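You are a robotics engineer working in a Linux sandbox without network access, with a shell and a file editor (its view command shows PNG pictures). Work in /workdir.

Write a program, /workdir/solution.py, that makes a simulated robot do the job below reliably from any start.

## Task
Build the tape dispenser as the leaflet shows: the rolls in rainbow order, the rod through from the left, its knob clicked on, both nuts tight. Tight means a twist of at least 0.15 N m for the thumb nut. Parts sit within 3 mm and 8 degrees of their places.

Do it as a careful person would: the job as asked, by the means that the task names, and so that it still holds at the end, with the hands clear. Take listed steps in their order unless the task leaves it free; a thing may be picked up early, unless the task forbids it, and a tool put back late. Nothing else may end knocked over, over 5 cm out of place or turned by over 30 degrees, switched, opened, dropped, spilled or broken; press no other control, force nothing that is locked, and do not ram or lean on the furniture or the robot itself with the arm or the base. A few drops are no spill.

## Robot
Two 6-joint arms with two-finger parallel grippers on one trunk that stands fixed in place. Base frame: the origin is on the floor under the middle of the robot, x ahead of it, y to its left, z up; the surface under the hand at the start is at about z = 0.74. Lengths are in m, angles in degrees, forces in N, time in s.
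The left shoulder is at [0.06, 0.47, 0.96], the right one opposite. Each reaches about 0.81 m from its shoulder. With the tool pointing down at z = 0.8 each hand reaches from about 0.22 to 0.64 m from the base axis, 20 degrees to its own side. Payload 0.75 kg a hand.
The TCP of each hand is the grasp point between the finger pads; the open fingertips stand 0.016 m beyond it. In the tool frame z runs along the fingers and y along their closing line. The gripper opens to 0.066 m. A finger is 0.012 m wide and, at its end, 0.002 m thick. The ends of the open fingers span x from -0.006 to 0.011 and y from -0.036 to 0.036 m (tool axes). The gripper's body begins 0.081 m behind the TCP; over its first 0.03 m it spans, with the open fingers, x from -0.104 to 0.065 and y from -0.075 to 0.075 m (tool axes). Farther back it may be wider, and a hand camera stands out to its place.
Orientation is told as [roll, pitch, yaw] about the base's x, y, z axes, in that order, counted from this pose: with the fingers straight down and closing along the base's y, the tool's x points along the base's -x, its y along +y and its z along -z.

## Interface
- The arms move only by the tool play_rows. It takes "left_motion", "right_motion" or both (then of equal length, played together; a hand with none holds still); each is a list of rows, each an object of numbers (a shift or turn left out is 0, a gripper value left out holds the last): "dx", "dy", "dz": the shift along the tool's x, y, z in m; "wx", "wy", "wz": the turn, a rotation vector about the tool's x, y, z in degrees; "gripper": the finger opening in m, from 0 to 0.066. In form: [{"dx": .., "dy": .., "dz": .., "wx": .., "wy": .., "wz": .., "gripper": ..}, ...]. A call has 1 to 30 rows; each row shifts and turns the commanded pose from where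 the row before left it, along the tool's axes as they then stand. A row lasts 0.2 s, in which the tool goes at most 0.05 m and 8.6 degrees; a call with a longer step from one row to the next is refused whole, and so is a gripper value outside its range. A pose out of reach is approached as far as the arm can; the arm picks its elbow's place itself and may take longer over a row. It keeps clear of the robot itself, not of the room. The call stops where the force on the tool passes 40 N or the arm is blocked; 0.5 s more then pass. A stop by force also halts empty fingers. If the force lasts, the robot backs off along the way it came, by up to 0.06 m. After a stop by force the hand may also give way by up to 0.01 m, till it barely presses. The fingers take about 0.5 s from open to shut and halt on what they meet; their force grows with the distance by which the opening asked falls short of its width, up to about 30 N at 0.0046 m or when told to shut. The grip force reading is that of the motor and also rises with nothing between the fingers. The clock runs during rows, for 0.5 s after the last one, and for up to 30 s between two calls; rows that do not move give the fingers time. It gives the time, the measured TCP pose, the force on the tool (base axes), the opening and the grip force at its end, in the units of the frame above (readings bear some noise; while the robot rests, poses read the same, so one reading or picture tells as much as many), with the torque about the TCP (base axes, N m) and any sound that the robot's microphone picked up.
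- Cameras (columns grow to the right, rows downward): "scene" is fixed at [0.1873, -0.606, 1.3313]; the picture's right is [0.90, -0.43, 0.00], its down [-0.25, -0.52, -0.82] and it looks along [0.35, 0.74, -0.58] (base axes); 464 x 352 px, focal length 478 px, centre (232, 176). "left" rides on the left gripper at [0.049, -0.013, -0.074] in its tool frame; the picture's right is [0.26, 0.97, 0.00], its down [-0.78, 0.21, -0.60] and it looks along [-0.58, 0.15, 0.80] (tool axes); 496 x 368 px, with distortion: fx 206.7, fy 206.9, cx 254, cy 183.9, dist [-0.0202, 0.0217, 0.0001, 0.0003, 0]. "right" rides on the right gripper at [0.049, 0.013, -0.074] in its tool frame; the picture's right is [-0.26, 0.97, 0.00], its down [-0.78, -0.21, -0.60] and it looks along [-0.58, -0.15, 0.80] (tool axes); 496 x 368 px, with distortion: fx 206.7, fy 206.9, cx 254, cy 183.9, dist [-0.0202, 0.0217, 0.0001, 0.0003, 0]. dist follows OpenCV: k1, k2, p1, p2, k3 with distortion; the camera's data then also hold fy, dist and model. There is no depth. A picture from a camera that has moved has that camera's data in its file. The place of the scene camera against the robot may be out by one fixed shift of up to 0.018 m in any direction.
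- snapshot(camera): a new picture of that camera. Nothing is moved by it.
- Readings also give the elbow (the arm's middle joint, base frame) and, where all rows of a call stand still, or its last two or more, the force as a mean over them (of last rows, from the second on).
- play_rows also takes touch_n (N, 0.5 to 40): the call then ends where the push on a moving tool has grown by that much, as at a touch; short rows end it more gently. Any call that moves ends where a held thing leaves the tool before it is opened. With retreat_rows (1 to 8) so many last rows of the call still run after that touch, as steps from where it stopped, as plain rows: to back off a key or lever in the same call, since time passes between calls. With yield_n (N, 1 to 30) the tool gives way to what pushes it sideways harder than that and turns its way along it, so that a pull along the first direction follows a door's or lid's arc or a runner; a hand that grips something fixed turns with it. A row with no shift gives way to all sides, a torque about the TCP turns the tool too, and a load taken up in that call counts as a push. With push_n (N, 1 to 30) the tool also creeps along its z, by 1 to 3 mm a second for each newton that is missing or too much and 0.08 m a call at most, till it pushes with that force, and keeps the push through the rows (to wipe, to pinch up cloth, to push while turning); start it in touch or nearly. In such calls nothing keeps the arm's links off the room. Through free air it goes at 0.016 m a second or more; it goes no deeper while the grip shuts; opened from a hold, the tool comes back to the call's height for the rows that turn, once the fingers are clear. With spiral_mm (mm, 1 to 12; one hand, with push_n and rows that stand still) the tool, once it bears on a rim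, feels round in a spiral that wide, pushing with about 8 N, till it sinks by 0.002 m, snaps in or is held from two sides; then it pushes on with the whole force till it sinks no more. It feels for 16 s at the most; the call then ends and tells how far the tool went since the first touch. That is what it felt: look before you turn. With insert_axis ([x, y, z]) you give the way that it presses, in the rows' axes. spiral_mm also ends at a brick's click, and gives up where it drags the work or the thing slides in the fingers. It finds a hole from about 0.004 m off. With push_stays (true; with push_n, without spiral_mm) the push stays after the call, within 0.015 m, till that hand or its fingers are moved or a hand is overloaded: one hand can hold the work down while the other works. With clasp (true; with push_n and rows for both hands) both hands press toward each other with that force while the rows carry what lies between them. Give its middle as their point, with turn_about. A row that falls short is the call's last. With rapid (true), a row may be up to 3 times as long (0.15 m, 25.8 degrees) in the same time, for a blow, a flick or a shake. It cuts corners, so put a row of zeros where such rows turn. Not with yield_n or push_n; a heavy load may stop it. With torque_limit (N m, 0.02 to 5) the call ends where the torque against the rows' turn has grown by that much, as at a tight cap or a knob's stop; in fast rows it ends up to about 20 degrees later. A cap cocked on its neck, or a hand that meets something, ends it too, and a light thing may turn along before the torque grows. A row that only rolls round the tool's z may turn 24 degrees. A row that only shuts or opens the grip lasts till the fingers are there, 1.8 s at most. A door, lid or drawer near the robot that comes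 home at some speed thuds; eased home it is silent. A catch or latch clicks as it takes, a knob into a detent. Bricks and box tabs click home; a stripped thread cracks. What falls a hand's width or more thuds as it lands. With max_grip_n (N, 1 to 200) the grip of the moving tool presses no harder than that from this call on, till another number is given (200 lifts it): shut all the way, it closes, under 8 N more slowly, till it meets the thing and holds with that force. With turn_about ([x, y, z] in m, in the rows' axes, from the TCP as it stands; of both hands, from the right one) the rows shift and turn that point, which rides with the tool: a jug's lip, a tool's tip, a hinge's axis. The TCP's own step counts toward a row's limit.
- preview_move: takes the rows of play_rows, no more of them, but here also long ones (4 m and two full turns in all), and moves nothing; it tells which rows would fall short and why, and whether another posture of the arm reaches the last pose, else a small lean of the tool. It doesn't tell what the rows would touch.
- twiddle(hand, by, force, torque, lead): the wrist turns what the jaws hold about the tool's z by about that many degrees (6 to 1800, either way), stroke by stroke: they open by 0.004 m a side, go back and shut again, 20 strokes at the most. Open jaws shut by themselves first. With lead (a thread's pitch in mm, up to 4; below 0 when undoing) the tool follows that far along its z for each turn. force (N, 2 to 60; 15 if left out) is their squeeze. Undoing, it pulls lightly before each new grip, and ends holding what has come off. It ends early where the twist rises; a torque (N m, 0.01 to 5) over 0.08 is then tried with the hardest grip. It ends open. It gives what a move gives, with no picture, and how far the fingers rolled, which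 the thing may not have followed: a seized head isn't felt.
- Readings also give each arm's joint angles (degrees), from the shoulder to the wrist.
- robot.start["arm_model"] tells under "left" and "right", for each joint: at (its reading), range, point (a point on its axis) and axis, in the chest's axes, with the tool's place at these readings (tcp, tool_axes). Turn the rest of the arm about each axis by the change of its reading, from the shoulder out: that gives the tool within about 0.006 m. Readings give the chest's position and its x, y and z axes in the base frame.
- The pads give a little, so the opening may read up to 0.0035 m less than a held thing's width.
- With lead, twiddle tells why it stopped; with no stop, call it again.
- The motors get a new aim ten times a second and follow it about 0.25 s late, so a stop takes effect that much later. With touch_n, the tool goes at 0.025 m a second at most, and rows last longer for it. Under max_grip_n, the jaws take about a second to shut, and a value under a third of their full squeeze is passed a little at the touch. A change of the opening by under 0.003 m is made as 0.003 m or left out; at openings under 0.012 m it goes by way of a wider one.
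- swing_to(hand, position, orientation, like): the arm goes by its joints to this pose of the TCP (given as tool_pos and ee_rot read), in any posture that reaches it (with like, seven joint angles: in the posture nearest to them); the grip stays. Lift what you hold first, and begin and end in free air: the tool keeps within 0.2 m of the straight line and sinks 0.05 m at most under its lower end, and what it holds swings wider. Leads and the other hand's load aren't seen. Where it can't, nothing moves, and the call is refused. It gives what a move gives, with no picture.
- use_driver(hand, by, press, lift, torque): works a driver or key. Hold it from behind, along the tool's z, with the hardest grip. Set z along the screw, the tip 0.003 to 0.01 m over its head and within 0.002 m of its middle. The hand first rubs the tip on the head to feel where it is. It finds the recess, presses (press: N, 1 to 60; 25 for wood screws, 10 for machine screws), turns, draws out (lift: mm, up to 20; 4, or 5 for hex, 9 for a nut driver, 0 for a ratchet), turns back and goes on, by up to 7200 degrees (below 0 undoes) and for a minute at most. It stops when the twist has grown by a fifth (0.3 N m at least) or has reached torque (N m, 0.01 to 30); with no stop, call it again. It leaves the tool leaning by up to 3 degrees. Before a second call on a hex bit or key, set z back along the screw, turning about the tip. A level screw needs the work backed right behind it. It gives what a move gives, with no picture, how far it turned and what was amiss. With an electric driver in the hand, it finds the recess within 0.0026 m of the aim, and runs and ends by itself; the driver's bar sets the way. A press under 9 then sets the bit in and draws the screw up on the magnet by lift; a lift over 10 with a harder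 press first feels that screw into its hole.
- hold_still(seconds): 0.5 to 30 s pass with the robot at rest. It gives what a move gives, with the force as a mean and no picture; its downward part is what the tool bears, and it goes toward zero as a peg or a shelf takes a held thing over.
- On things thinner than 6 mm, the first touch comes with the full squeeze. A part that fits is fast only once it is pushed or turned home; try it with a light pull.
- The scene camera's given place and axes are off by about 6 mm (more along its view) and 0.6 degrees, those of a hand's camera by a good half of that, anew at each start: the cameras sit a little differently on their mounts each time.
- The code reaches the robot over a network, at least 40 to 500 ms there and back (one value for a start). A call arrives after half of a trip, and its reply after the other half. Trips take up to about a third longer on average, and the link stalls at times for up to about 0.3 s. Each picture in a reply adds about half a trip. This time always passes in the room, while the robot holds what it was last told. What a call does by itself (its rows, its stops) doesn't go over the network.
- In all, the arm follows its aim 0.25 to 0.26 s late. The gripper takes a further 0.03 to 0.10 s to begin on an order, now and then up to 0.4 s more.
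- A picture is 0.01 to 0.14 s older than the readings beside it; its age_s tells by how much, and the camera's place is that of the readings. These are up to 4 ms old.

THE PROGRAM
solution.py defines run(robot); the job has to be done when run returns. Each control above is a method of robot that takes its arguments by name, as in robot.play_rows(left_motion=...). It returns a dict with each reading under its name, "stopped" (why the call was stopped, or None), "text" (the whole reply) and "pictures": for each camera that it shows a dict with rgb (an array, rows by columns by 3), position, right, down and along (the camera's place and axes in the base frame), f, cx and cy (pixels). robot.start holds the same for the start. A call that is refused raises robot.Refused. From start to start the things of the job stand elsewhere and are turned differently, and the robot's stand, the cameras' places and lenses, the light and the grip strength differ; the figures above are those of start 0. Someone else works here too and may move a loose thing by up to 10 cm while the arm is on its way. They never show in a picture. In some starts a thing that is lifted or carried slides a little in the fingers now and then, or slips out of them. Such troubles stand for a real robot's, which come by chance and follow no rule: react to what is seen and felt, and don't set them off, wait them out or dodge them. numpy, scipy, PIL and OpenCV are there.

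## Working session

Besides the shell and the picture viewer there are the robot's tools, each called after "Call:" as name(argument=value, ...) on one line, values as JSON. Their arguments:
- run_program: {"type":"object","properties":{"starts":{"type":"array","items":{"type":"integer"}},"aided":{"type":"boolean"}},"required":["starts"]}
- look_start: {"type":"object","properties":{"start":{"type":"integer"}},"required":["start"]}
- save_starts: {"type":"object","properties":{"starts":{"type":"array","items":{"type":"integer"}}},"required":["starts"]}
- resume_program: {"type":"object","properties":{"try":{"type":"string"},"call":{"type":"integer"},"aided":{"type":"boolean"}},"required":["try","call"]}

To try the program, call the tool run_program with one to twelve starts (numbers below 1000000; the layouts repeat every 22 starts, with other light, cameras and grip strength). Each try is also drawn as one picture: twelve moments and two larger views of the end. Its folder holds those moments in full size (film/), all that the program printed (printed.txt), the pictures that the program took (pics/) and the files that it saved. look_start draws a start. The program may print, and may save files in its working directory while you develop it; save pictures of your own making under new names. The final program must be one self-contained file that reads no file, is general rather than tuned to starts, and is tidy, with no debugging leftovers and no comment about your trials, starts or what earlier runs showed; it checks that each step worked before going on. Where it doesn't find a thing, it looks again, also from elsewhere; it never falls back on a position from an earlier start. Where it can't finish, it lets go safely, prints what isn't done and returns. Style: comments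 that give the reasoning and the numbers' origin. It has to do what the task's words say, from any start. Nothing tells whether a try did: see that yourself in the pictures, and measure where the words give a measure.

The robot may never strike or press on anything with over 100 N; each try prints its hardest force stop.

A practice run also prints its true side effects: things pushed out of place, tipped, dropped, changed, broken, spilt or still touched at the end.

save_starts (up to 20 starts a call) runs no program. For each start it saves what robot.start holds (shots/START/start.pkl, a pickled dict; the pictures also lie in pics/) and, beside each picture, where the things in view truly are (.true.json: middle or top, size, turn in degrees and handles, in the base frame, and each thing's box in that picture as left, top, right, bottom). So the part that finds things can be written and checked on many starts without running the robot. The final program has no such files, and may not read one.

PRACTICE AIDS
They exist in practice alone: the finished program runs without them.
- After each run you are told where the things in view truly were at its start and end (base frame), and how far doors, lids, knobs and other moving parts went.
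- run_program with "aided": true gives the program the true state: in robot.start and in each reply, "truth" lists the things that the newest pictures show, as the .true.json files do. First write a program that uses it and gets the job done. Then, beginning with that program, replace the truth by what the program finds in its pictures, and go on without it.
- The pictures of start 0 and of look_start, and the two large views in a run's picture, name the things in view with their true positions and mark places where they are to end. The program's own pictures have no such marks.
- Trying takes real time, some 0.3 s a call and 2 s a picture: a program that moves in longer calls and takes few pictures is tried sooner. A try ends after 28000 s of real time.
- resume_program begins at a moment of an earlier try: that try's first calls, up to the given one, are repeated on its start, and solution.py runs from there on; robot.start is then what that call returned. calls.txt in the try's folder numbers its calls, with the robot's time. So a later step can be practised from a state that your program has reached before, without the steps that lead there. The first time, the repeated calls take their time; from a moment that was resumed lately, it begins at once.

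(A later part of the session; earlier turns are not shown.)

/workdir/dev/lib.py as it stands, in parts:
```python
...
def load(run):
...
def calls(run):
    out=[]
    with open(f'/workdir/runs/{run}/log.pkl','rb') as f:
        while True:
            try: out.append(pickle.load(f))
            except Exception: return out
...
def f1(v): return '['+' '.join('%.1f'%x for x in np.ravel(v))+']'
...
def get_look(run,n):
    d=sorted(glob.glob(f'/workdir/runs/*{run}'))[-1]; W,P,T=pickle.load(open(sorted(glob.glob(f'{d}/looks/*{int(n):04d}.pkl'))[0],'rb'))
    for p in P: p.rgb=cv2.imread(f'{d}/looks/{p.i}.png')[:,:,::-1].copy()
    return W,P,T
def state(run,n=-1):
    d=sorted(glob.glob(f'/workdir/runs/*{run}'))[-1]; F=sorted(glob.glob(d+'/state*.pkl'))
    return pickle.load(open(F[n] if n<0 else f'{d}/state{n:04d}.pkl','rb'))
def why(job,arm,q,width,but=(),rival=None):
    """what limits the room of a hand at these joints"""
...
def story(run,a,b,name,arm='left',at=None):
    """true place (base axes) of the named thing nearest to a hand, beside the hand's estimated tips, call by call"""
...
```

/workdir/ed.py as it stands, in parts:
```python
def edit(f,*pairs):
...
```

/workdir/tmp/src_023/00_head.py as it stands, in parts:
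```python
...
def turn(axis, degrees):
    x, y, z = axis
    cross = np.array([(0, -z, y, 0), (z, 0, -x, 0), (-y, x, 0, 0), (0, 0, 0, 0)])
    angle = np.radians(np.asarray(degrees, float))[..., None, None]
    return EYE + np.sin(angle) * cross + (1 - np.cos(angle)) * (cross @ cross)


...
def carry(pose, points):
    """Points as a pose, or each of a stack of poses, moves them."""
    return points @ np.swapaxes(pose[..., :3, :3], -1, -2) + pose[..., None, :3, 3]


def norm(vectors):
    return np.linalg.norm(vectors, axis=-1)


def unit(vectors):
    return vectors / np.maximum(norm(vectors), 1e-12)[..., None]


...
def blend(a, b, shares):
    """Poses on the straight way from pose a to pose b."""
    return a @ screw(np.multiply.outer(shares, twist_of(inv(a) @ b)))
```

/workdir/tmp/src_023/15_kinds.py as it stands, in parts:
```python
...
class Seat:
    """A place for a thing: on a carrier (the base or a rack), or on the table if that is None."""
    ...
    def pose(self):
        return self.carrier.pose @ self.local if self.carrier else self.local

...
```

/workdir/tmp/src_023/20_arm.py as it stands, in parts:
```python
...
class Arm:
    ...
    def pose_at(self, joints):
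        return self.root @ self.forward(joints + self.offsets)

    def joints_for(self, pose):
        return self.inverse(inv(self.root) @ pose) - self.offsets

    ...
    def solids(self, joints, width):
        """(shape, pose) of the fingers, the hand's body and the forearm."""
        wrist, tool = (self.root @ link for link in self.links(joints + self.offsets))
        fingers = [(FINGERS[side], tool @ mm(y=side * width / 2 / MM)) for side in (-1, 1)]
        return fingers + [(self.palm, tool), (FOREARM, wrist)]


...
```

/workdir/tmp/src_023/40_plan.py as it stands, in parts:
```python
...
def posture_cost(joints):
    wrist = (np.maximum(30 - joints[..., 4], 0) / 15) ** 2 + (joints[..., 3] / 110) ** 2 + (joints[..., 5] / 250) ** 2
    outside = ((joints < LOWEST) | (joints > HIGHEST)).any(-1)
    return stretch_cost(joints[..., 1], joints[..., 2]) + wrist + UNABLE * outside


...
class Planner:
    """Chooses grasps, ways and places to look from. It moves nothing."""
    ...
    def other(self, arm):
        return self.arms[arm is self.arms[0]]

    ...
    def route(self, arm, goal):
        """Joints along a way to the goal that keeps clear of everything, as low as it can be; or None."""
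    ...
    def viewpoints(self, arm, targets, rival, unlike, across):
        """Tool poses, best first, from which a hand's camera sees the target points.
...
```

```bash
cd /workdir && python tmp/rods.py 021 023; cat tmp/rods.py; cat tmp/rodt.py
```

```text
021 22 az -14 el 57 d247 own-tip 0 err z,tilt [1.3 1.2] aaaa012344
021 24 az  15 el 59 d250 own-tip 0 err z,tilt [-0.2 0.6] 01234
021 29 az -43 el 65 d264 own-tip 0 err z,tilt [1.1 0.5] 01234
021 31 az -23 el 57 d260 own-tip 0 err z,tilt [1.7 0.9] aaaa012d3e4
021 33 az -18 el 51 d255 own-tip 1 err z,tilt [-0.3 -0.1] aaaaaaaa0123456
021 34 az -89 el 41 d273 own-tip 1 err z,tilt [-0.0 0.1] 01234
021 35 az -95 el 44 d276 own-tip 0 err z,tilt [-0.3 0.0] 01234
021 41 az  29 el 59 d247 own-tip 0 err z,tilt [-0.0 1.1] 01234
023 47 az -18 el 57 d255 own-tip 0 err z,tilt [1.2 1.6] aaaaaaaaaaaaaaaa01234
023 48 az -50 el 47 d262 own-tip 1 err z,tilt [3.7 2.5] aaaaaaaa0b1234456
023 49 az  16 el 58 d243 own-tip 0 err z,tilt [0.5 0.9] 01234
023 50 az -39 el 66 d264 own-tip 0 err z,tilt [-0.7 -0.1] 01234
023 52 az -65 el 46 d265 own-tip 1 err z,tilt [-1.1 -0.3] 01234
023 54 az-101 el 39 d280 own-tip 1 err z,tilt [-0.0 0.1] 012340123456
023 58 az  -6 el 58 d254 own-tip 0 err z,tilt [2.4 1.3] aaaa012d34
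023 59 az-115 el 38 d284 own-tip 1 err z,tilt [-0.5 -0.5] 01234
023 60 az -99 el 39 d276 own-tip 1 err z,tilt [1.3 0.6] 01234
023 61 az  20 el 59 d246 own-tip 0 err z,tilt [1.7 2.0] a01234
023 62 az -38 el 66 d262 own-tip 0 err z,tilt [-0.3 0.4] 01234
023 64 az -16 el 58 d247 own-tip 0 err z,tilt [0.9 1.2] 01234
import sys,re; sys.path.insert(0,'/workdir/dev')
from lib import *
for d in sorted(sum((glob.glob('runs/%s_*'%r) for r in sys.argv[1:]),[])):
    r=d[5:]; L=calls(r); s=open(d+'/out.txt').read(); out=[]; E=[]; eye=None
    for m in re.finditer(r'#(\d+) +gone \[([-\d.]+)',s):
        n=int(m[1])
        if not glob.glob(f'{d}/looks/look{n:04d}.pkl'): continue
        W,P,T=pickle.load(open(f'{d}/looks/look{n:04d}.pkl','rb')); t=T[-1]
        if t.kind!='rod': continue
        B=inv(W.kit[0].pose); M=B@t.pose; tip=(M@mm(ROD_TIP))[:3,3]/MM; k=np.abs(np.array(SLOTS)-tip[0]).argmin()
        out.append(str(k) if float(m[2])>9.7 else 'abcdefg'[k]); tr=truly(L,n,'dispenser rod')
        if tr and k==0: E.append((M[2,3]/MM-tr[0][2],np.degrees(M[2,0])+tr[0][4]-90))
        if eye is None:
            e=(B@next((p for p in P if p.arm is not t.parent),P[0]).pose)[:3,3]/MM-tip; eye='az%4.0f el%3.0f d%.0f'%(np.degrees(np.arctan2(e[1],e[0])),np.degrees(np.arcsin(e[2]/norm(e))),norm(e)); own=next(p for p in P if p.arm is t.parent); eye+=' own-tip %d'%own.inside(own.project((t.pose@mm(ROD_TIP))[:3,3]))
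    print(r[:3],r[9:],eye,'err z,tilt',f1(np.median(E,0)) if E else '',''.join(out))
import sys; sys.path.insert(0,'/workdir/dev')
from lib import *
r=sys.argv[1]; L=calls(r)
for f in sorted(glob.glob(f'runs/{r}/looks/look*.pkl')):
    n=int(f[-8:-4])
    if int(sys.argv[2])<=n<=int(sys.argv[3]):
        W,P,T=get_look(r,n); t=T[-1]; M=inv(W.kit[0].pose)@t.pose
        if t.kind=='rod': print(n,'est',f1(M[:3,3]/MM),'dir',f1(np.degrees(M[1:3,0])),'tip',f1((M@mm(ROD_TIP))[:3,3]/MM),'true',f1(truly(L,n,'dispenser rod')[0][[0,1,2,4]]))
```

```bash
cd /workdir && ./q 49 800 900 | cut -c1-170; echo; ./q 50 190 215 | cut -c1-170
```

```text
#808 feed 0 aim [0.0 0.0 0.0] start [-0.4 -0.3 -2.3]
#809 gone [-1.3 0.3 -10.9] [0.7 1.3 5.9]
#814 rests nut [-0.1 -0.3 -0.3 -0.1 0.4 0.0]
#821 stroke [-0.2 0.1 5.7] hand [1.0 -0.1 0.1 0.1 0.1 -0.2] 22.4
#824 twist 290 q6 -129 [-0.2, -0.21, 0.02] [0.2 1.4 7.0]
#828 twist -290 q6 160 [0.14, 0.13, 0.02] [-0.8 2.1 -1.3]
#832 stroke [0.0 0.1 4.7] hand [0.5 -0.1 0.1 -0.1 0.1 -0.1] 23.8
#835 twist 290 q6 -129 [0.03, 0.12, 0.05] [-0.6 1.9 8.8]
#839 twist -290 q6 160 [0.33, 0.13, -0.08] [4.1 -6.2 -0.5]
#845 stroke [-0.0 -0.2 3.4] hand [-0.4 0.2 0.1 0.0 -0.2 0.2] 22.4
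#848 twist 290 q6 -130 [-0.49, -0.14, 0.11] [-2.6 4.6 6.8]
#852 twist -290 q6 160 [0.34, 0.06, -0.12] [4.1 -7.0 -0.3]
#859 LOW base 0.40/637 [0.0 1.8 -0.0 -0.0 -0.0 0.1]
#859 nut [-2.7 -0.5 6.3]
Looking again: a nut is not tight yet
#859 == STATE trouble t=1828 cpu=73 mem=295

#191 feed 6 aim [-1.7 0.2 0.0] start [-1.7 -0.6 -1.2]
#194 gone [-1.3 -0.3 -7.5] [-0.4 1.2 6.8]
#199 rests red roll [-0.2 -0.1 -0.3 0.0 -0.2 -0.7]
#199 fetch blue roll left 1.8 lean 20 to base [39.0 24.0 31.0]
#204 grip blue roll [0.0 0.2 0.1 0.0 -0.0 -0.1] width 41.5 of 42
Looking again: the right hand finds no clear way
#206 == STATE trouble t=377 cpu=37 mem=230
Looking again: the right hand finds no clear way
#207 == STATE trouble t=381 cpu=42 mem=230
```

```bash
cd /workdir && R=023 W=170 ./p 50 915 975; echo; ./q 60 530 565 | cut -c1-170
```

```text
#920 stroke [0.1 -0.1 0.5] hand [0.6 0.2 0.2 -0.2 -1.3 0.0] 22.3
#924 twist 290 q6 129 [0.49, -0.22, 0.09] [-2.4 -5.2 4.6]
#928 twist -290 q6 -160 [0.25, -0.04, -0.09] [-3.5 -5.8 -1.1]
#929 see r nut 0.92/39 d0.3,0.0
#932 stroke [-0.0 0.1 0.2] hand [-0.6 0.8 0.6 -0.2 -0.3 0.3] 23.8
 #935 play_rows {'stopped': 'stopped in row 14 (right hand): the torque grew by the amount asked; the commanded pose is now the measured
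#935 twist 290 q6 11 [0.31, -0.27, -0.04] [-1.9 -2.3 -0.5]
 #937 play_rows {'stopped': 'stopped in row 15 (right hand): the torque grew by the amount asked; the commanded pose is now the measured
#937 twist 35 q6 29 [0.11, -0.37, -0.02] [-1.5 -1.4 0.4]
#942 LOW base 0.43/616 [-1.6 1.3 0.0 0.0 0.0 -0.3]
#942 see r base 0.43/616 d2.1,0.3 > d5.2,0.0 | nut 0.89/38 d0.2,0.2
#942 nut [-0.1 0.0 0.2]
#942 == STATE t=1771 cpu=96 mem=312
#942 fetch nut right 1.6 lean 31 to base [-70.0 -42.0 47.5]
#945 see r nut 0.95/40 d0.2,0.7
#948 grip nut [-0.4 -0.0 -0.1 0.1 -0.3 0.1] width 0.0 of 24
Looking again: the jaws did not close on the nut as they should
#951 == STATE trouble t=1789 cpu=96 mem=312

#535 grip divider [-1.3 0.2 1.1 -0.1 0.6 0.3] width 48.9 of 50
#548 feed 0 aim [0.0 0.0 0.0] start [0.2 0.6 0.1]
#549 gone [-3.7 2.9 -3.3] [-10.0 -5.8 14.1]
 #550 REACH joint 6 at its end (1 is at the shoulder); 
Looking again: a hand cannot get to where it is needed
#550 == STATE trouble t=1164 cpu=64 mem=281
#563 feed 0 aim [0.0 0.0 0.0] start [0.1 1.5 0.8]
#564 gone [-1.4 2.1 -6.8] [-7.7 -3.7 7.5]
#565 plate [-0.1 0.9 2.7 0.2 -0.1 0.1]
```

```bash
cd /workdir && R=023 W=170 ./p 49 848 862; cat > tmp/s1.py <<'E'
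import sys; sys.path.insert(0,'/workdir/dev')
from lib import *
story(sys.argv[1],int(sys.argv[2]),int(sys.argv[3]),sys.argv[4],sys.argv[5],int(sys.argv[6]) if len(sys.argv)>6 else None)
E
python tmp/s1.py 023_start49 845 860 'thumb nut' left 853; echo; python tmp/s1.py 023_start50 943 952 'thumb nut' right 945; ./v 023_start50 50 945
```

```text
#848 twist 290 q6 -130 [-0.49, -0.14, 0.11] [-2.6 4.6 6.8]
#852 twist -290 q6 160 [0.34, 0.06, -0.12] [4.1 -7.0 -0.3]
#853 see l nut 0.74/39 d2.2,0.4 > d4.8,5.0
#859 LOW base 0.40/637 [0.0 1.8 -0.0 -0.0 -0.0 0.1]
#859 see l base 0.40/637 d1.8,0.1 > d10.1,1.2 | nut 0.85/39 d0.5,0.5
#859 nut [-2.7 -0.5 6.3]
Looking again: a nut is not tight yet
#859 == STATE trouble t=1828 cpu=73 mem=295
845 [0.0 0.0 0.0 0.0 0.0] tips [-70.3 -38.5 53.8] z [ 0.00 -0.00] w 22.4 [2.8 -4.7 2.8] base [258.0 137.0] 92.0
846 [0.0 0.0 0.0 0.0 0.0] tips [-70.3 -38.5 53.7] z [ 0.00 -0.00] w 22.4 [6.5 -9.1 10.2] base [258.0 137.0] 92.0
847 [0.0 0.0 0.0 0.0 0.0] tips [-65.5 -39.9 52.7] z [ 0.00 -0.00] w 22.1 [-1.7 0.6 6.6] base [258.0 137.0] 92.0
848 [0.0 0.0 0.0 0.0 0.0] tips [-67.6 -40.6 52.6] z [ 0.00 -0.00] w 22.1 [-2.6 4.6 6.8] base [258.0 137.0] 92.0
849 [0.0 0.0 0.0 0.0 0.0] tips [-67.6 -40.6 52.7] z [ 0.00 -0.00] w 22.1 [-1.9 5.4 -3.6] base [258.0 137.0] 92.0
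850 [0.0 0.0 0.0 0.0 0.0] tips [-67.5 -40.5 52.8] z [ 0.00 -0.00] w 33.3 [-1.0 2.5 -2.7] base [258.0 137.0] 92.0
851 [0.0 0.0 0.0 0.0 0.0] tips [-69.2 -36.5 53.2] z [ 0.00 -0.00] w 33.3 [2.7 -1.0 -1.6] base [258.0 137.0] 92.0
852 [0.0 0.0 0.0 0.0 0.0] tips [-70.8 -39.0 53.4] z [-0.00 -0.00] w 33.3 [4.1 -7.0 -0.3] base [258.0 137.0] 92.0
854 [0.0 0.0 0.0 0.0 0.0] tips [-72.9 -40.2 57.6] z [ 0.00 -0.00] w 33.3 [-7.0 10.7 -1.6] base [258.0 137.0] 92.0
855 [0.0 0.0 0.0 0.0 0.0] tips [-84.5 -42.3 58.7] z [ 0.00 -0.00] w 0.0 [-5.8 8.6 -1.4] base [254.0 147.0] 93.0
856 [0.0 0.0 0.0 0.0 0.0] tips [-85.0 -42.4 59.1] z [-0.00 -0.00] w 6.1 [-7.2 12.3 -1.4] base [254.0 147.0] 93.0
857 [0.0 0.0 0.0 0.0 0.0] tips [-84.0 -42.2 93.6] z [-0.00 -0.00] w 6.1 [-1.8 3.0 -9.5] base [254.0 147.0] 93.0
858 [0.0 0.0 0.0 0.0 0.0] tips [-84.8 -42.9 96.4] z [-0.00 -0.00] w 66.0 [-2.6 4.7 -8.2] base [254.0 147.0] 93.0

943 [0.0 0.0 0.0 0.0 0.0] tips [24.5 409.7 75.8] z [-0.32  0.41] w 65.6 [6.0 2.5 5.3] base [314.0 -70.0] -111.0
946 [0.0 0.0 0.0 0.0 0.0] tips [24.6 409.6 22.7] z [-0.33  0.40] w 32.6 [1.6 1.3 5.7] base [314.0 -70.0] -111.0
947 [0.0 0.0 0.0 0.0 0.0] tips [25.1 409.8 9.9] z [-0.33  0.40] w 32.6 [-22.2 -8.1 6.9] base [314.0 -70.0] -111.0
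948 [0.0 0.0 0.0 0.0 0.0] tips [24.2 410.5 10.5] z [-0.34  0.40] w 0.0 [-18.1 -6.2 6.2] base [314.0 -70.0] -111.0
949 [0.0 0.0 0.0 0.0 0.0] tips [23.6 411.9 11.4] z [-0.34  0.40] w 33.0 [-10.1 -2.8 5.9] base [314.0 -70.0] -111.0
950 [0.0 0.0 0.0 0.0 0.0] tips [22.5 411.1 81.3] z [-0.34  0.41] w 33.0 [0.7 0.7 -7.6] base [314.0 -70.0] -111.0
951 [0.0 0.0 0.0 0.0 0.0] tips [22.1 411.3 82.4] z [-0.34  0.41] w 66.0 [-3.3 -3.2 -7.6] base [314.0 -70.0] -111.0
```

View /workdir/tmp/a.png

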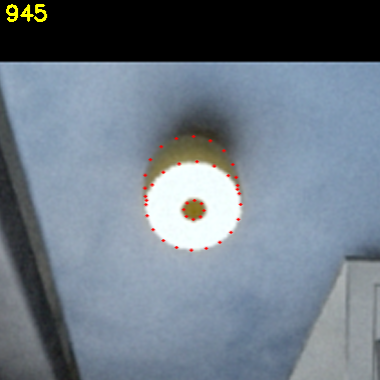

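```bash
cd /workdir && python - <<'E'
import sys; sys.path.insert(0,'/workdir/dev')
from lib import *
L=calls('023_start50')
for n in range(940,1010):
    T=[t for t in L[n]['r'].get('truth',[]) if 'nut' in t['name']]
    if T or n<953: print(n,L[n]['name'],[(t['centre'],t['tilt']) for t in T], L[n]['r'].get('heard'), L[n]['r'].get('right_joint angles'))
W,P,T=get_look('023_start50',945); print(T[0].pose[:3,3])
E
./q 50 951 1010 | cut -c1-150; ./v 023_start49 45 840 853 859
```

```text
940 play_rows [] None [62.6, 22.0, 0.0, 106.2, -3.1, 54.4, 29.1]
941 play_rows [] None [62.6, 21.7, 0.0, 106.2, -3.0, 54.3, 29.1]
942 snapshot [] None None
943 play_rows [] None [21.3, 53.0, 0.0, 55.4, -5.7, 41.4, 1.6]
944 swing_to [] None [21.3, 53.0, 0.0, 55.4, -5.7, 41.4, 1.6]
945 snapshot [] None None
946 play_rows [] None [21.1, 58.0, 0.0, 56.2, -4.9, 35.4, 1.3]
947 play_rows [] None [20.9, 59.4, 0.0, 55.9, -4.3, 34.4, 0.8]
948 play_rows [] None [20.9, 59.4, 0.0, 55.9, -4.3, 34.2, 0.8]
949 play_rows [] None [20.9, 59.5, 0.0, 55.8, -4.4, 33.7, 0.8]
950 play_rows [] None [21.0, 52.4, 0.0, 55.7, -4.2, 40.6, 0.6]
951 play_rows [] None [21.1, 52.4, 0.0, 55.6, -4.4, 40.7, 0.7]
952 play_rows [] None [4.9, -25.2, 0.0, 119.9, 0.1, 80.0, -0.3]
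[ 0.69 -0.24  0.75]
#951 == STATE trouble t=1789 cpu=96 mem=312
#996 LOW nut 0.17/352 [0.1 -0.0 0.8 1.5 0.3 0.0]
#996 LOW nut 0.17/0 [0.1 -0.0 0.8 1.5 0.3 0.0]
#996 == STATE survey t=1877 cpu=109 mem=312
#996 fetch nut right 0.3 lean 16 to base [-70.0 -42.0 47.5]
#1002 grip nut [0.4 0.2 0.2 0.2 -0.5 -0.2] width 22.3 of 24
```

View /workdir/tmp/a.png

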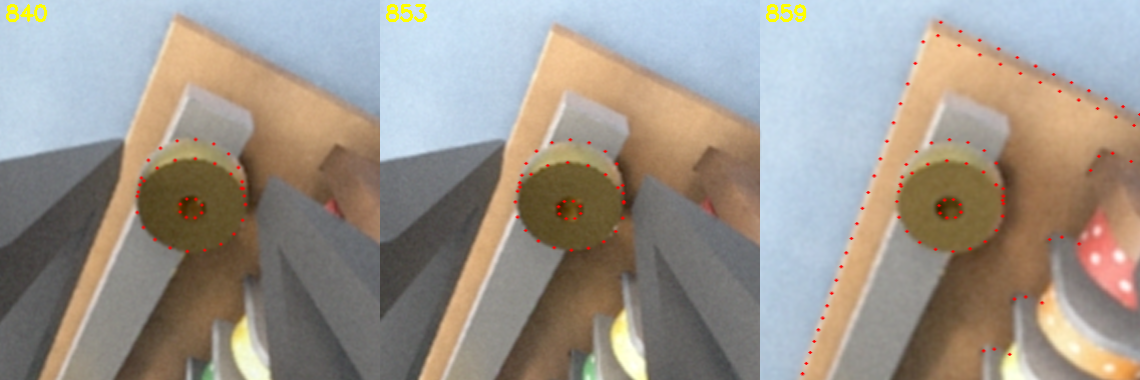

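```bash
cd /workdir && python - <<'E'
import sys; sys.path.insert(0,'/workdir/dev')
from lib import *
W,P,T=get_look('023_start50',945); print(T[0].pose[:3,3]/MM, (P[0].arm.pose)[:3,:3])
W=state('023_start50',996); print([t.pose[:3,3]/MM for t in W.all('nut')])
W=state('023_start50',206)
for a in W.arms: print(a.name,a.joints,a.pose[:3,3])
class J: pass
J.world=W; J.arms=W.arms; J.planner=Planner(W)
a=W.arms[1]; print(why(J,a,a.joints,a.width))
print(J.planner.route(a,a.pose_at(PARK)) is None, J.planner.route(W.arms[0],W.arms[0].pose_at(PARK)) is None)
E
R=023 W=150 ./p 50 199 215;  R=023 W=150 ./p 50 268 314; ls runs/023_start50/ | head -30
```

```text
[ 687.91 -240.22  747.68] [[-0.80 -0.35  0.49]
 [-0.32  0.94  0.16]
 [-0.52 -0.03 -0.86]]
#199 see lr base 0.93/575 d0.1,0.1 | red rol 0.86/78 d0.3,0.7 | orange 0.85/97 d0.7,0.7
#199 rests red roll [-0.2 -0.1 -0.3 0.0 -0.2 -0.7]
#199 == STATE t=359 cpu=34 mem=230
#199 fetch blue roll left 1.8 lean 20 to base [39.0 24.0 31.0]
#201 see l roll ra 1.00/180 d1.7,0.3 | blue ro 0.95/60 d0.3,0.6
#204 grip blue roll [0.0 0.2 0.1 0.0 -0.0 -0.1] width 41.5 of 42
Looking again: the right hand finds no clear way
#206 == STATE trouble t=377 cpu=37 mem=230
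Looking again: the right hand finds no clear way
#207 == STATE trouble t=381 cpu=42 mem=230
#296 == STATE survey t=569 cpu=54 mem=230
#296 fetch yellow roll right 7.0 lean 50 to base [-13.0 24.0 31.0]
#298 see r yellow 0.93/56 d0.6,0.2
#301 grip yellow roll [0.2 0.7 0.2 -0.3 0.2 0.0] width 14.6 of 18
#308 LOW yellow roll 0.56/63 [1.3 0.9 1.1 0.8 -0.6 0.7]
#308 LOW yellow roll 0.56/0 [1.3 0.9 1.1 0.8 -0.6 0.7]
#308 see lr base 0.86/706 d0.6,0.0 | yellow 0.56/63 d2.0,0.9 > d2.0,0.9
#312 see lr base 0.85/581 d0.2,0.1 | yellow 0.80/74 d3.0,5.1 > d3.8,5.5
Looking again: the yellow roll does not go home
#312 == STATE trouble t=610 cpu=56 mem=230
calls.txt
film
film.png
log.pkl
looks
out.txt
pics
printed.txt
solution.py
state0046.pkl
state0087.pkl
state0111.pkl
state0140.pkl
state0199.pkl
state0206.pkl
state0207.pkl
state0296.pkl
state0312.pkl
state0378.pkl
state0406.pkl
state0437.pkl
state0463.pkl
state0492.pkl
state0526.pkl
state0598.pkl
state0631.pkl
state0707.pkl
state0769.pkl
state0812.pkl
state0838.pklTraceback (most recent call last):
  File "<stdin>", line 4, in <module>
AttributeError: 'Job' object has no attribute 'all'. Did you mean: 'call'?
```

```bash
cd /workdir && python - <<'E'
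import sys; sys.path.insert(0,'/workdir/dev')
from lib import *
J=state('023_start50',996); W=J.world; print([t.pose[:3,3]/MM for t in W.all('nut')], [t.pose[:3,2] for t in W.all('nut')])
for n in (206,207):
    J=state('023_start50',n); W=J.world
    for a in W.arms: print(a.name,a.pose[:3,3], why(J,a,a.joints,a.width))
    print([J.planner.route(a,a.pose_at(PARK)) is None for a in W.arms])
E
./q 50 206 296 | cut -c1-150; sed -n 200,215p runs/023_start50/calls.txt | cut -c1-150
```

```text
[array([ 597.26, -226.51,  747.31]), array([ 250.64, -116.45,  787.81])] [array([-0.03,  0.01,  1.00]), array([-0.02,  0.03,  1.00])]
left [ 0.33 -0.10  0.83] [61.8 51.3 54.0 13.6 54.3 -57.3] rival 8.9
right [ 0.20 -0.05  0.86] [90.7 21.2 118.0 -76.7 48.5 125.4] beam 5.2, rival 8.9
[False, True]
left [ 0.33 -0.10  0.83] [61.7 51.6 53.3 13.7 54.6 -57.3] rival 9.3
right [ 0.20 -0.05  0.86] [90.7 21.2 118.0 -76.8 48.5 125.4] beam 5.2, rival 9.3
[False, True]
#206 == STATE trouble t=377 cpu=37 mem=230
Looking again: the right hand finds no clear way
#207 == STATE trouble t=381 cpu=42 mem=230
#241 feed 0 aim [0.0 0.0 0.0] start [-0.5 -0.0 -0.5]
#244 gone [-0.1 0.0 -7.6] [2.4 -5.9 6.0]
#249 rests blue roll [-0.3 -0.1 0.5 -0.0 -0.6 -0.5]
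#296 == STATE survey t=569 cpu=54 mem=230
#296 fetch yellow roll right 7.0 lean 50 to base [-13.0 24.0 31.0]
200 362.9 s play_rows
201 363.0 s snapshot
202 364.9 s play_rows
203 366.9 s play_rows
204 368.5 s play_rows
205 371.7 s play_rows
206 376.8 s play_rows
207 381.0 s play_rows
208 392.8 s play_rows
209 396.2 s play_rows
210 401.6 s play_rows
211 402.4 s play_rows
212 407.3 s play_rows
213 407.4 s snapshot
214 409.7 s play_rows
215 409.8 s snapshot
```

```bash
cd /workdir && cat ed.py && cat > tmp/rv.py <<'E'
import sys,re; sys.path.insert(0,'/workdir/dev')
from lib import *
for d in sorted(sum((glob.glob('runs/%s_*'%r) for r in ('021','023')),[])):
    r=d[5:]; s=open(d+'/out.txt').read()
    m=re.search(r'grip rod.*?#(\d+) +see',s,re.S); n=int(m[1])
    W,P,T=get_look(r,n); rod=T[-1]; arm=rod.parent
    W.clutter=pickle.load(open([f for f in sorted(glob.glob(d+'/state*.pkl')) if int(f[-8:-4])<n][-1],'rb')).world.clutter
    PL=Planner(W); obs=PL.other(arm); seat=Seat(W.kit[0],SEATS['rod','base'][0]); out=[]
    for end,w in ((MEETINGS[4]+10,1.2),(MEETINGS[4]+10,1.7),(MEETINGS[1]+10,1.7)):
        tools=blend(arm.pose,seat.pose@mm(end)@inv(rod.local),np.linspace(1,0,5,False))
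        rival=[solid for joints in (arm.joints,*map(arm.joints_for,tools)) for solid in arm.solids(joints,arm.width)]
        targets=carry(seat.pose,np.array([(-84,0,0),(-105,0,0),(-150,0,0),(-70,-45,-15)])*MM)
        own=unit(targets.mean(0)-(arm.pose@arm.mount)[:3,3])
        V=PL.viewpoints(obs,targets,rival,own,w*np.array([X,Z])@seat.pose[:3,:3].T)
        V=[v for v in V[:5] if PL.route(obs,v) is not None]
        if not V: out.append('none'); continue
        e=(inv(seat.pose)@V[0]@obs.mount)[:3,3]/MM-(-84,0,0)
        out.append('az%4.0f el%3.0f d%.0f side %.2f'%(np.degrees(np.arctan2(e[1],e[0])),np.degrees(np.arcsin(e[2]/norm(e))),norm(e),abs(e[1])/norm(e[1:])))
    print(r[:3],r[9:],f1(W.kit[0].pose[:2,3]/MM),'%.0f'%np.degrees(np.arctan2(*W.kit[0].pose[1::-1,0])),' | '.join(out))
E
python - <<'E'
from ed import edit
edit('40',"4 * (unit(centre - eyes) @ across) ** 2","4 * norm(unit(centre - eyes) @ across.T) ** 2",
 "return tools[first[order[costs[order] < 12]]]","return tools[first[order[costs[order] < 12 + 1.5 * (across ** 2).sum()]]]")
E
python tmp/rv.py
```

```text
def edit(f,*pairs):
    import glob
    f=glob.glob(f'/workdir/src/{f}*')[0] if '/' not in f else f
    s=open(f).read()
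    for a,b in zip(pairs[::2],pairs[1::2]):
        if isinstance(a,tuple):
            i=s.index(a[0]); j=s.index(a[1],i+1) if a[1] else len(s); s=s[:i]+b+s[j:]
        else:
            assert a in s,'missing: '+a
            s=s.replace(a,b)
    open(f,'w').write(s)
021 22 [295.6 140.3] -93 az -54 el 53 d190 side 0.51 | az -54 el 53 d190 side 0.51 | az -57 el 42 d146 side 0.69
021 24 [272.6 103.9] 88 none | none | none
021 29 [324.5 -80.8] -110 az -82 el 43 d152 side 0.73 | az -82 el 43 d152 side 0.73 | az -82 el 43 d152 side 0.73
021 31 [360.6 -18.0] -117 az -68 el 21 d150 side 0.92 | az -68 el 21 d150 side 0.92 | az -68 el 21 d150 side 0.92
021 33 [307.4 61.7] -89 az-102 el 40 d278 side 0.76 | az-102 el 40 d278 side 0.76 | az-117 el 40 d281 side 0.73
021 34 [322.3 -89.6] -82 az -84 el 41 d274 side 0.75 | az -84 el 41 d274 side 0.75 | az -86 el 40 d199 side 0.76
021 35 [295.4 50.9] -83 az -90 el 59 d196 side 0.52 | az -91 el 44 d275 side 0.72 | az -93 el 43 d200 side 0.73
021 41 [257.7 98.1] 87 none | az 103 el 43 d262 side 0.72 | none
023 47 [327.1 -62.2] -120 az -83 el 51 d272 side 0.63 | az -70 el 30 d271 side 0.85 | az -88 el 49 d153 side 0.66
023 48 [321.9 -167.5] -109 az -82 el 45 d273 side 0.71 | az -89 el 40 d275 side 0.77 | az -87 el 43 d153 side 0.73
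023 49 [259.7 134.1] 90 none | none | none
023 50 [319.3 -58.7] -111 az -92 el 50 d199 side 0.65 | az -92 el 50 d199 side 0.65 | az -94 el 49 d154 side 0.66
023 52 [387.4 -234.5] -65 az -98 el 40 d277 side 0.76 | az -98 el 40 d277 side 0.76 | az -84 el 40 d153 side 0.77
023 54 [297.4 -17.1] -86 az -97 el 39 d277 side 0.77 | az -97 el 39 d277 side 0.77 | az -97 el 39 d277 side 0.77
023 58 [324.8 -85.7] -116 az -88 el 51 d273 side 0.63 | az -88 el 51 d273 side 0.63 | az -93 el 49 d154 side 0.66
023 59 [314.6 -203.8] -80 az -94 el 40 d201 side 0.76 | az -94 el 40 d201 side 0.76 | az -96 el 39 d156 side 0.77
023 60 [312.3 -141.5] -96 az -96 el 40 d277 side 0.77 | az -96 el 40 d277 side 0.77 | az -96 el 40 d277 side 0.77
023 61 [277.9 117.6] 87 az-169 el 16 d288 side 0.55 | az-169 el 16 d288 side 0.55 | none
023 62 [331.3 -68.6] -114 az -91 el 50 d198 side 0.65 | az -70 el 21 d151 side 0.93 | az -93 el 49 d154 side 0.66
023 64 [295.0 37.7] -97 az -83 el 44 d198 side 0.72 | az -83 el 44 d198 side 0.72 | az -83 el 44 d198 side 0.72
```

```bash
cd /workdir && python - <<'E'
from ed import edit
edit('40',"first = np.argsort(costs + posture_cost(joints))[:120]","first = np.argsort(costs + posture_cost(joints))[:300]",
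 "turn(Y, (0, -25, -50)), TOOL_DOWN","turn(Y, (20, 0, -25, -50)), TOOL_DOWN")
E
sed -i 's/if not V: out.append(.none.); continue/if not V: out.append("none %d"%nv); continue/; s/^        V=\[v for/        nv=len(V); V=[v for/' tmp/rv.py; time python tmp/rv.py
```

```text
021 22 [295.6 140.3] -93 az -54 el 53 d190 side 0.51 | az -54 el 53 d190 side 0.51 | az -57 el 42 d146 side 0.69
021 24 [272.6 103.9] 88 none 0 | none 0 | none 0
021 29 [324.5 -80.8] -110 az -82 el 43 d152 side 0.73 | az -82 el 43 d152 side 0.73 | az -82 el 43 d152 side 0.73
021 31 [360.6 -18.0] -117 az -68 el 21 d150 side 0.92 | az -68 el 21 d150 side 0.92 | az -68 el 21 d150 side 0.92
021 33 [307.4 61.7] -89 az-102 el 40 d278 side 0.76 | az-102 el 40 d278 side 0.76 | az-117 el 40 d281 side 0.73
021 34 [322.3 -89.6] -82 az -84 el 41 d274 side 0.75 | az -84 el 41 d274 side 0.75 | az -86 el 40 d199 side 0.76
021 35 [295.4 50.9] -83 az -90 el 59 d196 side 0.52 | az -91 el 44 d275 side 0.72 | az -93 el 43 d200 side 0.73
021 41 [257.7 98.1] 87 none 0 | az 103 el 43 d262 side 0.72 | none 0
023 47 [327.1 -62.2] -120 az -83 el 51 d272 side 0.63 | az -70 el 30 d271 side 0.85 | az -88 el 49 d153 side 0.66
023 48 [321.9 -167.5] -109 az -82 el 45 d273 side 0.71 | az -89 el 40 d275 side 0.77 | az -87 el 43 d153 side 0.73
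023 49 [259.7 134.1] 90 none 0 | none 0 | none 0
023 50 [319.3 -58.7] -111 az -92 el 50 d199 side 0.65 | az -92 el 50 d199 side 0.65 | az -94 el 49 d154 side 0.66
023 52 [387.4 -234.5] -65 az -98 el 40 d277 side 0.76 | az -98 el 40 d277 side 0.76 | az -84 el 40 d153 side 0.77
023 54 [297.4 -17.1] -86 az -97 el 39 d277 side 0.77 | az -97 el 39 d277 side 0.77 | az -97 el 39 d277 side 0.77
023 58 [324.8 -85.7] -116 az -88 el 51 d273 side 0.63 | az -88 el 51 d273 side 0.63 | az -93 el 49 d154 side 0.66
023 59 [314.6 -203.8] -80 az -94 el 40 d201 side 0.76 | az -94 el 40 d201 side 0.76 | az -96 el 39 d156 side 0.77
023 60 [312.3 -141.5] -96 az -96 el 40 d277 side 0.77 | az -96 el 40 d277 side 0.77 | az -96 el 40 d277 side 0.77
023 61 [277.9 117.6] 87 az-169 el 16 d288 side 0.55 | az-169 el 16 d288 side 0.55 | none 0
023 62 [331.3 -68.6] -114 az -91 el 50 d198 side 0.65 | az -70 el 21 d151 side 0.93 | az -93 el 49 d154 side 0.66
023 64 [295.0 37.7] -97 az -83 el 44 d198 side 0.72 | az -83 el 44 d198 side 0.72 | az -83 el 44 d198 side 0.72
real	0m10.062s
user	0m9.908s
sys	0m0.128s
```

```bash
cd /workdir && cat > tmp/rv2.py <<'E'
import sys,re; sys.path.insert(0,'/workdir/dev')
from lib import *
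for r in ('023_start49','023_start61'):
    d='runs/'+r; s=open(d+'/out.txt').read()
    m=re.search(r'grip rod.*?#(\d+) +see',s,re.S); n=int(m[1])
    W,P,T=get_look(r,n); rod=T[-1]; arm=rod.parent
    W.clutter=pickle.load(open([f for f in sorted(glob.glob(d+'/state*.pkl')) if int(f[-8:-4])<n][-1],'rb')).world.clutter
    PL=Planner(W); obs=PL.other(arm); seat=Seat(W.kit[0],SEATS['rod','base'][0]); out=[]
    class J: world=W; arms=W.arms; planner=PL
    print(arm.name,arm.joints,arm.pose[:3,3],obs.joints)
    tools=blend(arm.pose,seat.pose@mm(MEETINGS[4]+10)@inv(rod.local),np.linspace(1,0,5,False))
    rival=[solid for joints in (arm.joints,*map(arm.joints_for,tools)) for solid in arm.solids(joints,arm.width)]
    targets=carry(seat.pose,np.array([(-84,0,0),(-105,0,0),(-150,0,0),(-70,-45,-15)])*MM); centre=targets.mean(0)
    own=unit(targets.mean(0)-(arm.pose@arm.mount)[:3,3]); print('own',own@seat.pose[:3,:3])
    old=PL.price
    def price(a,tools,w,costs,**k):
        c0=costs.copy(); c=old(a,tools,w,costs,**k)
        for i in list(range(0,60,6))+list(np.argsort(c)[:4]):
            e=(inv(seat.pose)@tools[i]@obs.mount)[:3,3]/MM-(-84,0,0)
            print(i,'%.1f %.1f'%(c0[i],c[i]),'az%4.0f el%3.0f d%.0f side %.2f'%(np.degrees(np.arctan2(e[1],e[0])),np.degrees(np.arcsin(e[2]/norm(e))),norm(e),abs(e[1])/norm(e[1:])),why(J,a,a.joints_for(tools[i]),WIDE,rival=rival))
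        return c
    PL.price=price
    V=PL.viewpoints(obs,targets,rival,own,1.2*np.array([X,Z])@seat.pose[:3,:3].T)
E
python tmp/rv2.py
```

```text
left [ 64.27  41.74  74.99   8.19  45.09 -19.76] [ 0.29 -0.05  0.82] [  31.94   21.00  136.89   97.26   40.12 -147.63]
own [ 0.14  0.19 -0.97]
0 7.8 1035.9 az  67 el 74 d140 side 0.25 [71.2 44.4 65.0 -2.9 69.2 93.9] rival -5.6
6 9.3 1063.5 az  97 el 55 d186 side 0.57 [83.0 27.1 94.1 -29.2 43.2 127.3] beam -5.2, rival -10.1
12 9.2 1043.8 az-158 el 16 d214 side 0.80 [46.5 27.4 119.1 85.1 38.9 -160.7] rival -6.7
18 9.7 1041.1 az-169 el 16 d213 side 0.57 [47.7 26.2 121.4 87.2 38.2 -132.3] beam 8.2, rival -6.1
24 10.1 1572.7 az 139 el 16 d154 side 0.91 [89.1 32.6 113.2 -93.2 36.7 104.9] beam -46.1, rival -5.3
30 10.6 1090.5 az 113 el 23 d265 side 0.91 [105.8 23.2 116.7 -75.4 47.6 158.7] beam -13.6, rival 4.0
36 11.2 1042.4 az  28 el 75 d140 side 0.12 [70.9 44.8 64.2 -2.9 69.6 118.7] rival -6.2
42 11.5 1038.1 az 111 el 47 d188 side 0.65 [83.6 26.0 97.2 -30.3 41.8 99.2] beam 0.9, rival -5.3
48 12.0 1054.7 az 106 el 71 d143 side 0.32 [71.3 43.7 66.3 -2.9 68.6 64.1] rival -8.3
54 12.1 1048.0 az 148 el 44 d153 side 0.49 [71.6 26.6 103.8 -4.6 23.3 35.8] beam 3.3, rival -7.1
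257 8.5 1009.7 az 109 el 32 d143 side 0.84 [89.0 32.5 111.4 -90.9 36.7 -168.2] beam -31.9, rival -5.5
258 9.3 1010.3 az 107 el 32 d187 side 0.84 [94.6 28.3 112.8 -83.6 40.4 -171.9] beam -36.7, rival -6.8
259 9.5 1010.5 az-148 el 20 d214 side 0.83 [46.0 28.1 116.5 82.4 39.3 172.2] rival -6.4
260 7.1 1010.5 az 171 el 15 d164 side 0.48 [70.9 26.5 126.9 -180.6 21.3 151.3] beam -22.6, rival -6.2
left [ 66.60  42.44  73.30  -0.58  55.26 -17.96] [ 0.28 -0.03  0.82] [  27.65   10.25  137.66   86.39   45.09   15.91]
own [-0.15  0.01 -0.99]
0 5.9 1035.3 az 128 el 42 d148 side 0.66 [76.2 28.9 98.9 -29.3 39.6 67.5] beam -0.1, rival -5.9
6 8.3 1041.4 az 111 el 47 d188 side 0.66 [80.0 24.0 99.6 -27.9 44.7 98.6] beam 8.8, rival -6.6
12 8.8 1051.2 az 155 el 29 d278 side 0.60 [94.7 9.6 135.8 -83.9 45.5 44.8] beam -8.2, rival -5.9
18 9.8 1041.5 az  75 el 73 d141 side 0.28 [67.4 42.2 68.3 -0.2 71.8 87.7] rival -6.4
24 9.6 1135.1 az 108 el 54 d188 side 0.56 [88.8 24.1 115.2 -81.3 42.7 -114.9] beam -18.6, rival -7.3
30 9.9 1039.1 az-169 el 15 d213 side 0.58 [43.3 25.2 122.7 89.3 43.2 -133.7] rival -5.7
36 11.1 1060.9 az 143 el 40 d152 side 0.58 [76.1 28.6 99.7 -29.6 39.1 37.8] beam -9.5, rival -6.7
42 11.5 1041.4 az 148 el 43 d153 side 0.50 [67.7 24.9 105.8 -0.9 26.5 33.5] beam 6.7, rival -6.0
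48 11.5 1037.6 az  60 el 74 d140 side 0.24 [67.3 42.4 68.0 -0.2 71.9 97.6] rival -5.2
54 11.9 1037.8 az 161 el 39 d157 side 0.38 [67.5 24.7 106.6 -0.7 26.0 3.1] beam 3.2, rival -5.2
47 10.8 12.1 az-169 el 16 d288 side 0.55 [32.5 17.0 131.2 80.9 48.9 -134.7] rival 4.5
40 10.4 12.9 az-158 el 16 d289 side 0.80 [30.7 20.1 125.6 77.4 50.3 -161.7] rival 3.3
77 12.0 15.0 az 101 el 43 d261 side 0.73 [98.6 18.9 112.8 -68.7 51.4 -152.8] rival 2.7
262 6.4 1007.6 az-148 el 18 d169 side 0.85 [47.9 31.1 115.1 91.1 40.7 169.0] rival -7.0
```

```bash
cd /workdir && sed -i "s/r'grip rod\.\*?/r'fetch rod [^\\\\n]*to base.*?grip rod.*?/" tmp/rv.py tmp/rv2.py && grep -n "re.search" tmp/rv.py && python tmp/rv.py
```

```text
5:    m=re.search(r'fetch rod [^\n]*to base.*?grip rod.*?#(\d+) +see',s,re.S); n=int(m[1])
021 22 [295.6 140.3] -93 az -54 el 53 d190 side 0.51 | az -54 el 53 d190 side 0.51 | az -57 el 42 d146 side 0.69
021 24 [273.1 104.1] 88 az  84 el 64 d260 side 0.43 | az  89 el 48 d259 side 0.67 | az  94 el 49 d139 side 0.66
021 29 [324.5 -80.8] -110 az -82 el 43 d152 side 0.73 | az -82 el 43 d152 side 0.73 | az -82 el 43 d152 side 0.73
021 31 [360.6 -18.0] -117 az -68 el 21 d150 side 0.92 | az -68 el 21 d150 side 0.92 | az -68 el 21 d150 side 0.92
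021 33 [307.3 61.6] -89 az -91 el 51 d274 side 0.63 | az -91 el 51 d274 side 0.63 | az -91 el 51 d274 side 0.63
021 34 [322.3 -89.6] -82 az -84 el 41 d274 side 0.75 | az -84 el 41 d274 side 0.75 | az -86 el 40 d199 side 0.76
021 35 [295.4 50.9] -83 az -90 el 59 d196 side 0.52 | az -91 el 44 d275 side 0.72 | az -93 el 43 d200 side 0.73
021 41 [257.5 98.2] 87 az  82 el 64 d260 side 0.43 | az  67 el 57 d181 side 0.52 | az  67 el 57 d181 side 0.52
023 47 [327.1 -62.2] -120 az -83 el 51 d272 side 0.63 | az -70 el 30 d271 side 0.85 | az -88 el 49 d153 side 0.66
023 48 [321.9 -167.5] -109 az -82 el 45 d273 side 0.71 | az -89 el 40 d275 side 0.77 | az -87 el 43 d153 side 0.73
023 49 [259.5 134.2] 90 az  82 el 64 d260 side 0.44 | az  82 el 64 d260 side 0.44 | az  67 el 56 d181 side 0.52
023 50 [319.3 -58.7] -111 az -92 el 50 d199 side 0.65 | az -92 el 50 d199 side 0.65 | az -94 el 49 d154 side 0.66
023 52 [387.4 -234.5] -65 az -98 el 40 d277 side 0.76 | az -98 el 40 d277 side 0.76 | az -84 el 40 d153 side 0.77
023 54 [297.4 -17.1] -86 az -97 el 39 d277 side 0.77 | az -97 el 39 d277 side 0.77 | az -97 el 39 d277 side 0.77
023 58 [324.8 -85.7] -116 az -88 el 51 d273 side 0.63 | az -88 el 51 d273 side 0.63 | az -93 el 49 d154 side 0.66
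023 59 [314.6 -203.8] -80 az -94 el 40 d201 side 0.76 | az -94 el 40 d201 side 0.76 | az -96 el 39 d156 side 0.77
023 60 [312.3 -141.5] -96 az -96 el 40 d277 side 0.77 | az -96 el 40 d277 side 0.77 | az -96 el 40 d277 side 0.77
023 61 [277.9 117.4] 87 az  86 el 64 d260 side 0.44 | az  53 el 50 d179 side 0.56 | az  96 el 48 d140 side 0.66
023 62 [331.3 -68.6] -114 az -91 el 50 d198 side 0.65 | az -70 el 21 d151 side 0.93 | az -93 el 49 d154 side 0.66
023 64 [295.0 37.7] -97 az -83 el 44 d198 side 0.72 | az -83 el 44 d198 side 0.72 | az -83 el 44 d198 side 0.72
```

```bash
cd /workdir && cat tb; cat tmp/tb.py 2>/dev/null | head -70; cat dev/loader.py; cat v
```

```text
#!/bin/bash
export OMP_NUM_THREADS=1 OPENBLAS_NUM_THREADS=1
python tmp/tb.py $1 $2 0 & python tmp/tb.py $1 $2 1; wait; python tmp/tb2.py $3
"""tracker benchmark on the looks of a run: tb.py RUN step part"""
import sys; sys.path.insert(0,'/workdir/dev')
import lib
from lib import *
import collections
SH=[]; lib.trace_track=lambda S,t,p,s,c:SH.append((s,c))
run,step,part=sys.argv[1],int(sys.argv[2]),int(sys.argv[3])
F=sorted(glob.glob(f'/workdir/runs/{run}_*/looks/look*.pkl'))[3::step]+sorted(glob.glob(f'/workdir/runs/{run}_*/looks/low*.pkl'))
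out=[]
for i,f in enumerate(F):
    if i%2!=part: continue
    r=f.split('/')[3]; n=int(f[-8:-4]); W,P,T=pickle.load(open(f,'rb'))
    for p in P: p.rgb=cv2.imread(f'/workdir/runs/{r}/looks/{p.i}.png')[:,:,::-1].copy()
    saved=W.save(); R=np.random.default_rng(i)
    for t in T:
        if os.environ.get("H") and not(t.parent in W.arms or t.kind in("nut","knob")): continue
        for size in (0,1,2.5):
            W.restore(saved,P); pose=t.pose; t.local=t.local@screw(play_of(t)@R.normal(size=6)*size*(0.6 if t.kind in CARRIERS else 1)); d0=apart(t.kind,t.pose[None],pose)[0]/MM
            c=time.process_time(); SH.clear(); ok=Search(W,P).track(t); 
            out.append((r,n,'low' in f,t.kind,'held' if t.parent in W.arms else '',size,ok,norm(t.pose[:3,3]-pose[:3,3])/MM,skew(t.kind,pose,t.pose),(time.process_time()-c,list(SH),len(P),d0)))
pickle.dump(out,open(f'/workdir/tmp/tb{part}.pkl','wb'))
import sys; sys.path.insert(0,'/workdir/dev')
from drive import *
@guard
def run(robot):
    job=begin(robot)
    job.build(); job.leave(); save(job,'done')
#!/usr/bin/env python3
# v run half_mm n... : overlays of looks -> tmp/a.png
import sys; sys.path.insert(0,'/workdir/dev')
from lib import *
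ims=[]; run=sys.argv[1]; h=float(sys.argv[2])
for n in sys.argv[3:]:
    if ':' in n: run,n=n.split(':')
    W,P,T=get_look('start'+run if '_' not in run else run,n)
    for p in P: ims.append(zoomed(W,p,T[-1].pose_in(p)[:3,3],h,380,things=T) if h else draw(W,p,T,1.25))
montage(ims,min(len(ims),4 if h else 3),'/workdir/tmp/a.png')
```

```bash
cd /workdir && time ./tb 023 12 2>&1 | tail -30
```

```text
bar           5  0  0  0     4  1  0  0     4  1  0  0
bar held      4  0  0  0     4  0  0  0     1  0  3  0
base         99  0  0  0    98  0  1  0    97  0  2  0
knob          3  0  0  0     2  1  0  0     1  2  0  0
knob held     1  0  0  0     1  0  0  0     1  0  0  0
nut          20  0  0  0    18  2  0  0    17  3  0  0
plate        14  0  0  0    14  0  0  0     8  5  1  0
plate held   23  0  0  0    21  1  1  0     6 13  4  0
rack         18  0  0  0    18  0  0  0    15  2  1  0
rod           5  0  0  2     3  2  0  2     1  4  0  2
rod held     19  0  0  0    12  7  0  0     2 13  4  0
roll         37  0  0  0    37  0  0  0    33  1  3  0
roll held    25  0  0  0    15  7  3  0     5 11  9  0
good/wrong/lost/unseen [[273, 0, 0, 2], [247, 21, 5, 2], [191, 55, 27, 2]] cpu 0.19
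real	1m52.510s
user	3m38.412s
sys	0m0.475s
```

```bash
cd /workdir && R=023 W=150 ./p 54 915 931; python tmp/s1.py 023_start54 920 931 'tear bar' left; cat tmp/tb2.py
```

```text
#922 == STATE survey t=1656 cpu=109 mem=313
#922 fetch bar left 1.1 lean 1 to base [0.0 -42.0 34.0]
#924 see l bar 1.00/71 d0.4,0.5
#927 grip bar [0.7 -0.4 7.5 -0.0 0.1 0.1] width 0.0 of 18
Looking again: the jaws did not close on the bar as they should
#930 == STATE trouble t=1680 cpu=110 mem=313
923 [-261.4 132.9 6.0 22.0 0.0] tips [-256.4 135.1 78.8] z [ 0.01 -0.01] w 65.8 [-10.5 6.5 2.8] base [296.0 -25.0] -87.0
925 [-337.3 97.8 6.0 22.0 0.0] tips [-258.3 137.6 20.1] z [-0.00 -0.01] w 26.8 [0.4 -0.7 5.1] base [296.0 -25.0] -87.0
926 [-336.3 97.7 7.0 22.0 1.0] tips [-257.7 138.4 14.0] z [ 0.00 -0.00] w 27.6 [2.8 -0.4 20.5] base [296.0 -25.0] -87.0
927 [-337.1 102.8 6.0 22.0 0.0] tips [-255.8 138.5 14.5] z [ 0.01  0.00] w 0.0 [-5.2 2.0 16.4] base [296.0 -25.0] -87.0
928 [-338.2 100.8 6.0 20.0 0.0] tips [-257.4 136.9 8.3] z [ 0.00 -0.00] w 27.0 [2.2 -1.8 5.3] base [296.0 -25.0] -87.0
929 [-338.2 100.8 6.0 20.0 0.0] tips [-256.9 137.6 77.7] z [ 0.00 -0.00] w 27.0 [0.1 -0.3 -8.6] base [296.0 -25.0] -87.0
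930 [-338.2 100.8 6.0 20.0 0.0] tips [-256.7 138.1 78.0] z [ 0.00 -0.00] w 66.0 [4.1 -2.0 1.6] base [296.0 -25.0] -87.0
import pickle,collections,sys,numpy as np
O=sum((pickle.load(open(f'/workdir/tmp/tb{k}.pkl','rb')) for k in(0,1)),[])
G=collections.defaultdict(lambda:np.zeros((3,4),int))
for r,n,low,kind,held,size,ok,d,a,c in O:
    if not low: G[(kind if kind in('base','rod','knob','nut','roll','bar') else 'plate' if kind in('divider','end plate') else 'rack')+' '+held][(0,1,2.5).index(size),3 if ok is None else 2 if not ok else int(d>2.5 or a>5)]+=1
for k in sorted(G): print('%-11s'%k,'   '.join('%3d %2d %2d %2d'%tuple(x) for x in G[k]))
print('good/wrong/lost/unseen',sum(G.values()).tolist(),'cpu %.2f'%np.mean([o[-1][0] for o in O]))
if sys.argv[1:]==['w']:
    T={(r,n,kind):c[1][0][0] for r,n,low,kind,held,size,ok,d,a,c in O if size==0}
    print(' | '.join('%s:%d %s%d %.0f,%.0f %.0f/%.0f/%.0f'%(r[9:],n,kind[:3],c[2],d,a,100*c[1][0][0],100*c[1][-1][0],100*T[r,n,kind]) for r,n,low,kind,held,size,ok,d,a,c in sorted(O,key=lambda o:(o[3],o[:2])) if size==1 and not low and ok and(d>2.5 or a>5)))
elif sys.argv[1:]: print(' | '.join('%s:%d%s %s %s %.0f,%.0f'%(r[9:],n,'L'*low,kind[:5],str(ok)[0],d,a) for r,n,low,kind,held,size,ok,d,a,c in sorted(O,key=lambda o:o[:2]) if size==0 and(low or ok is False or d>2.5 or a>5)))
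```

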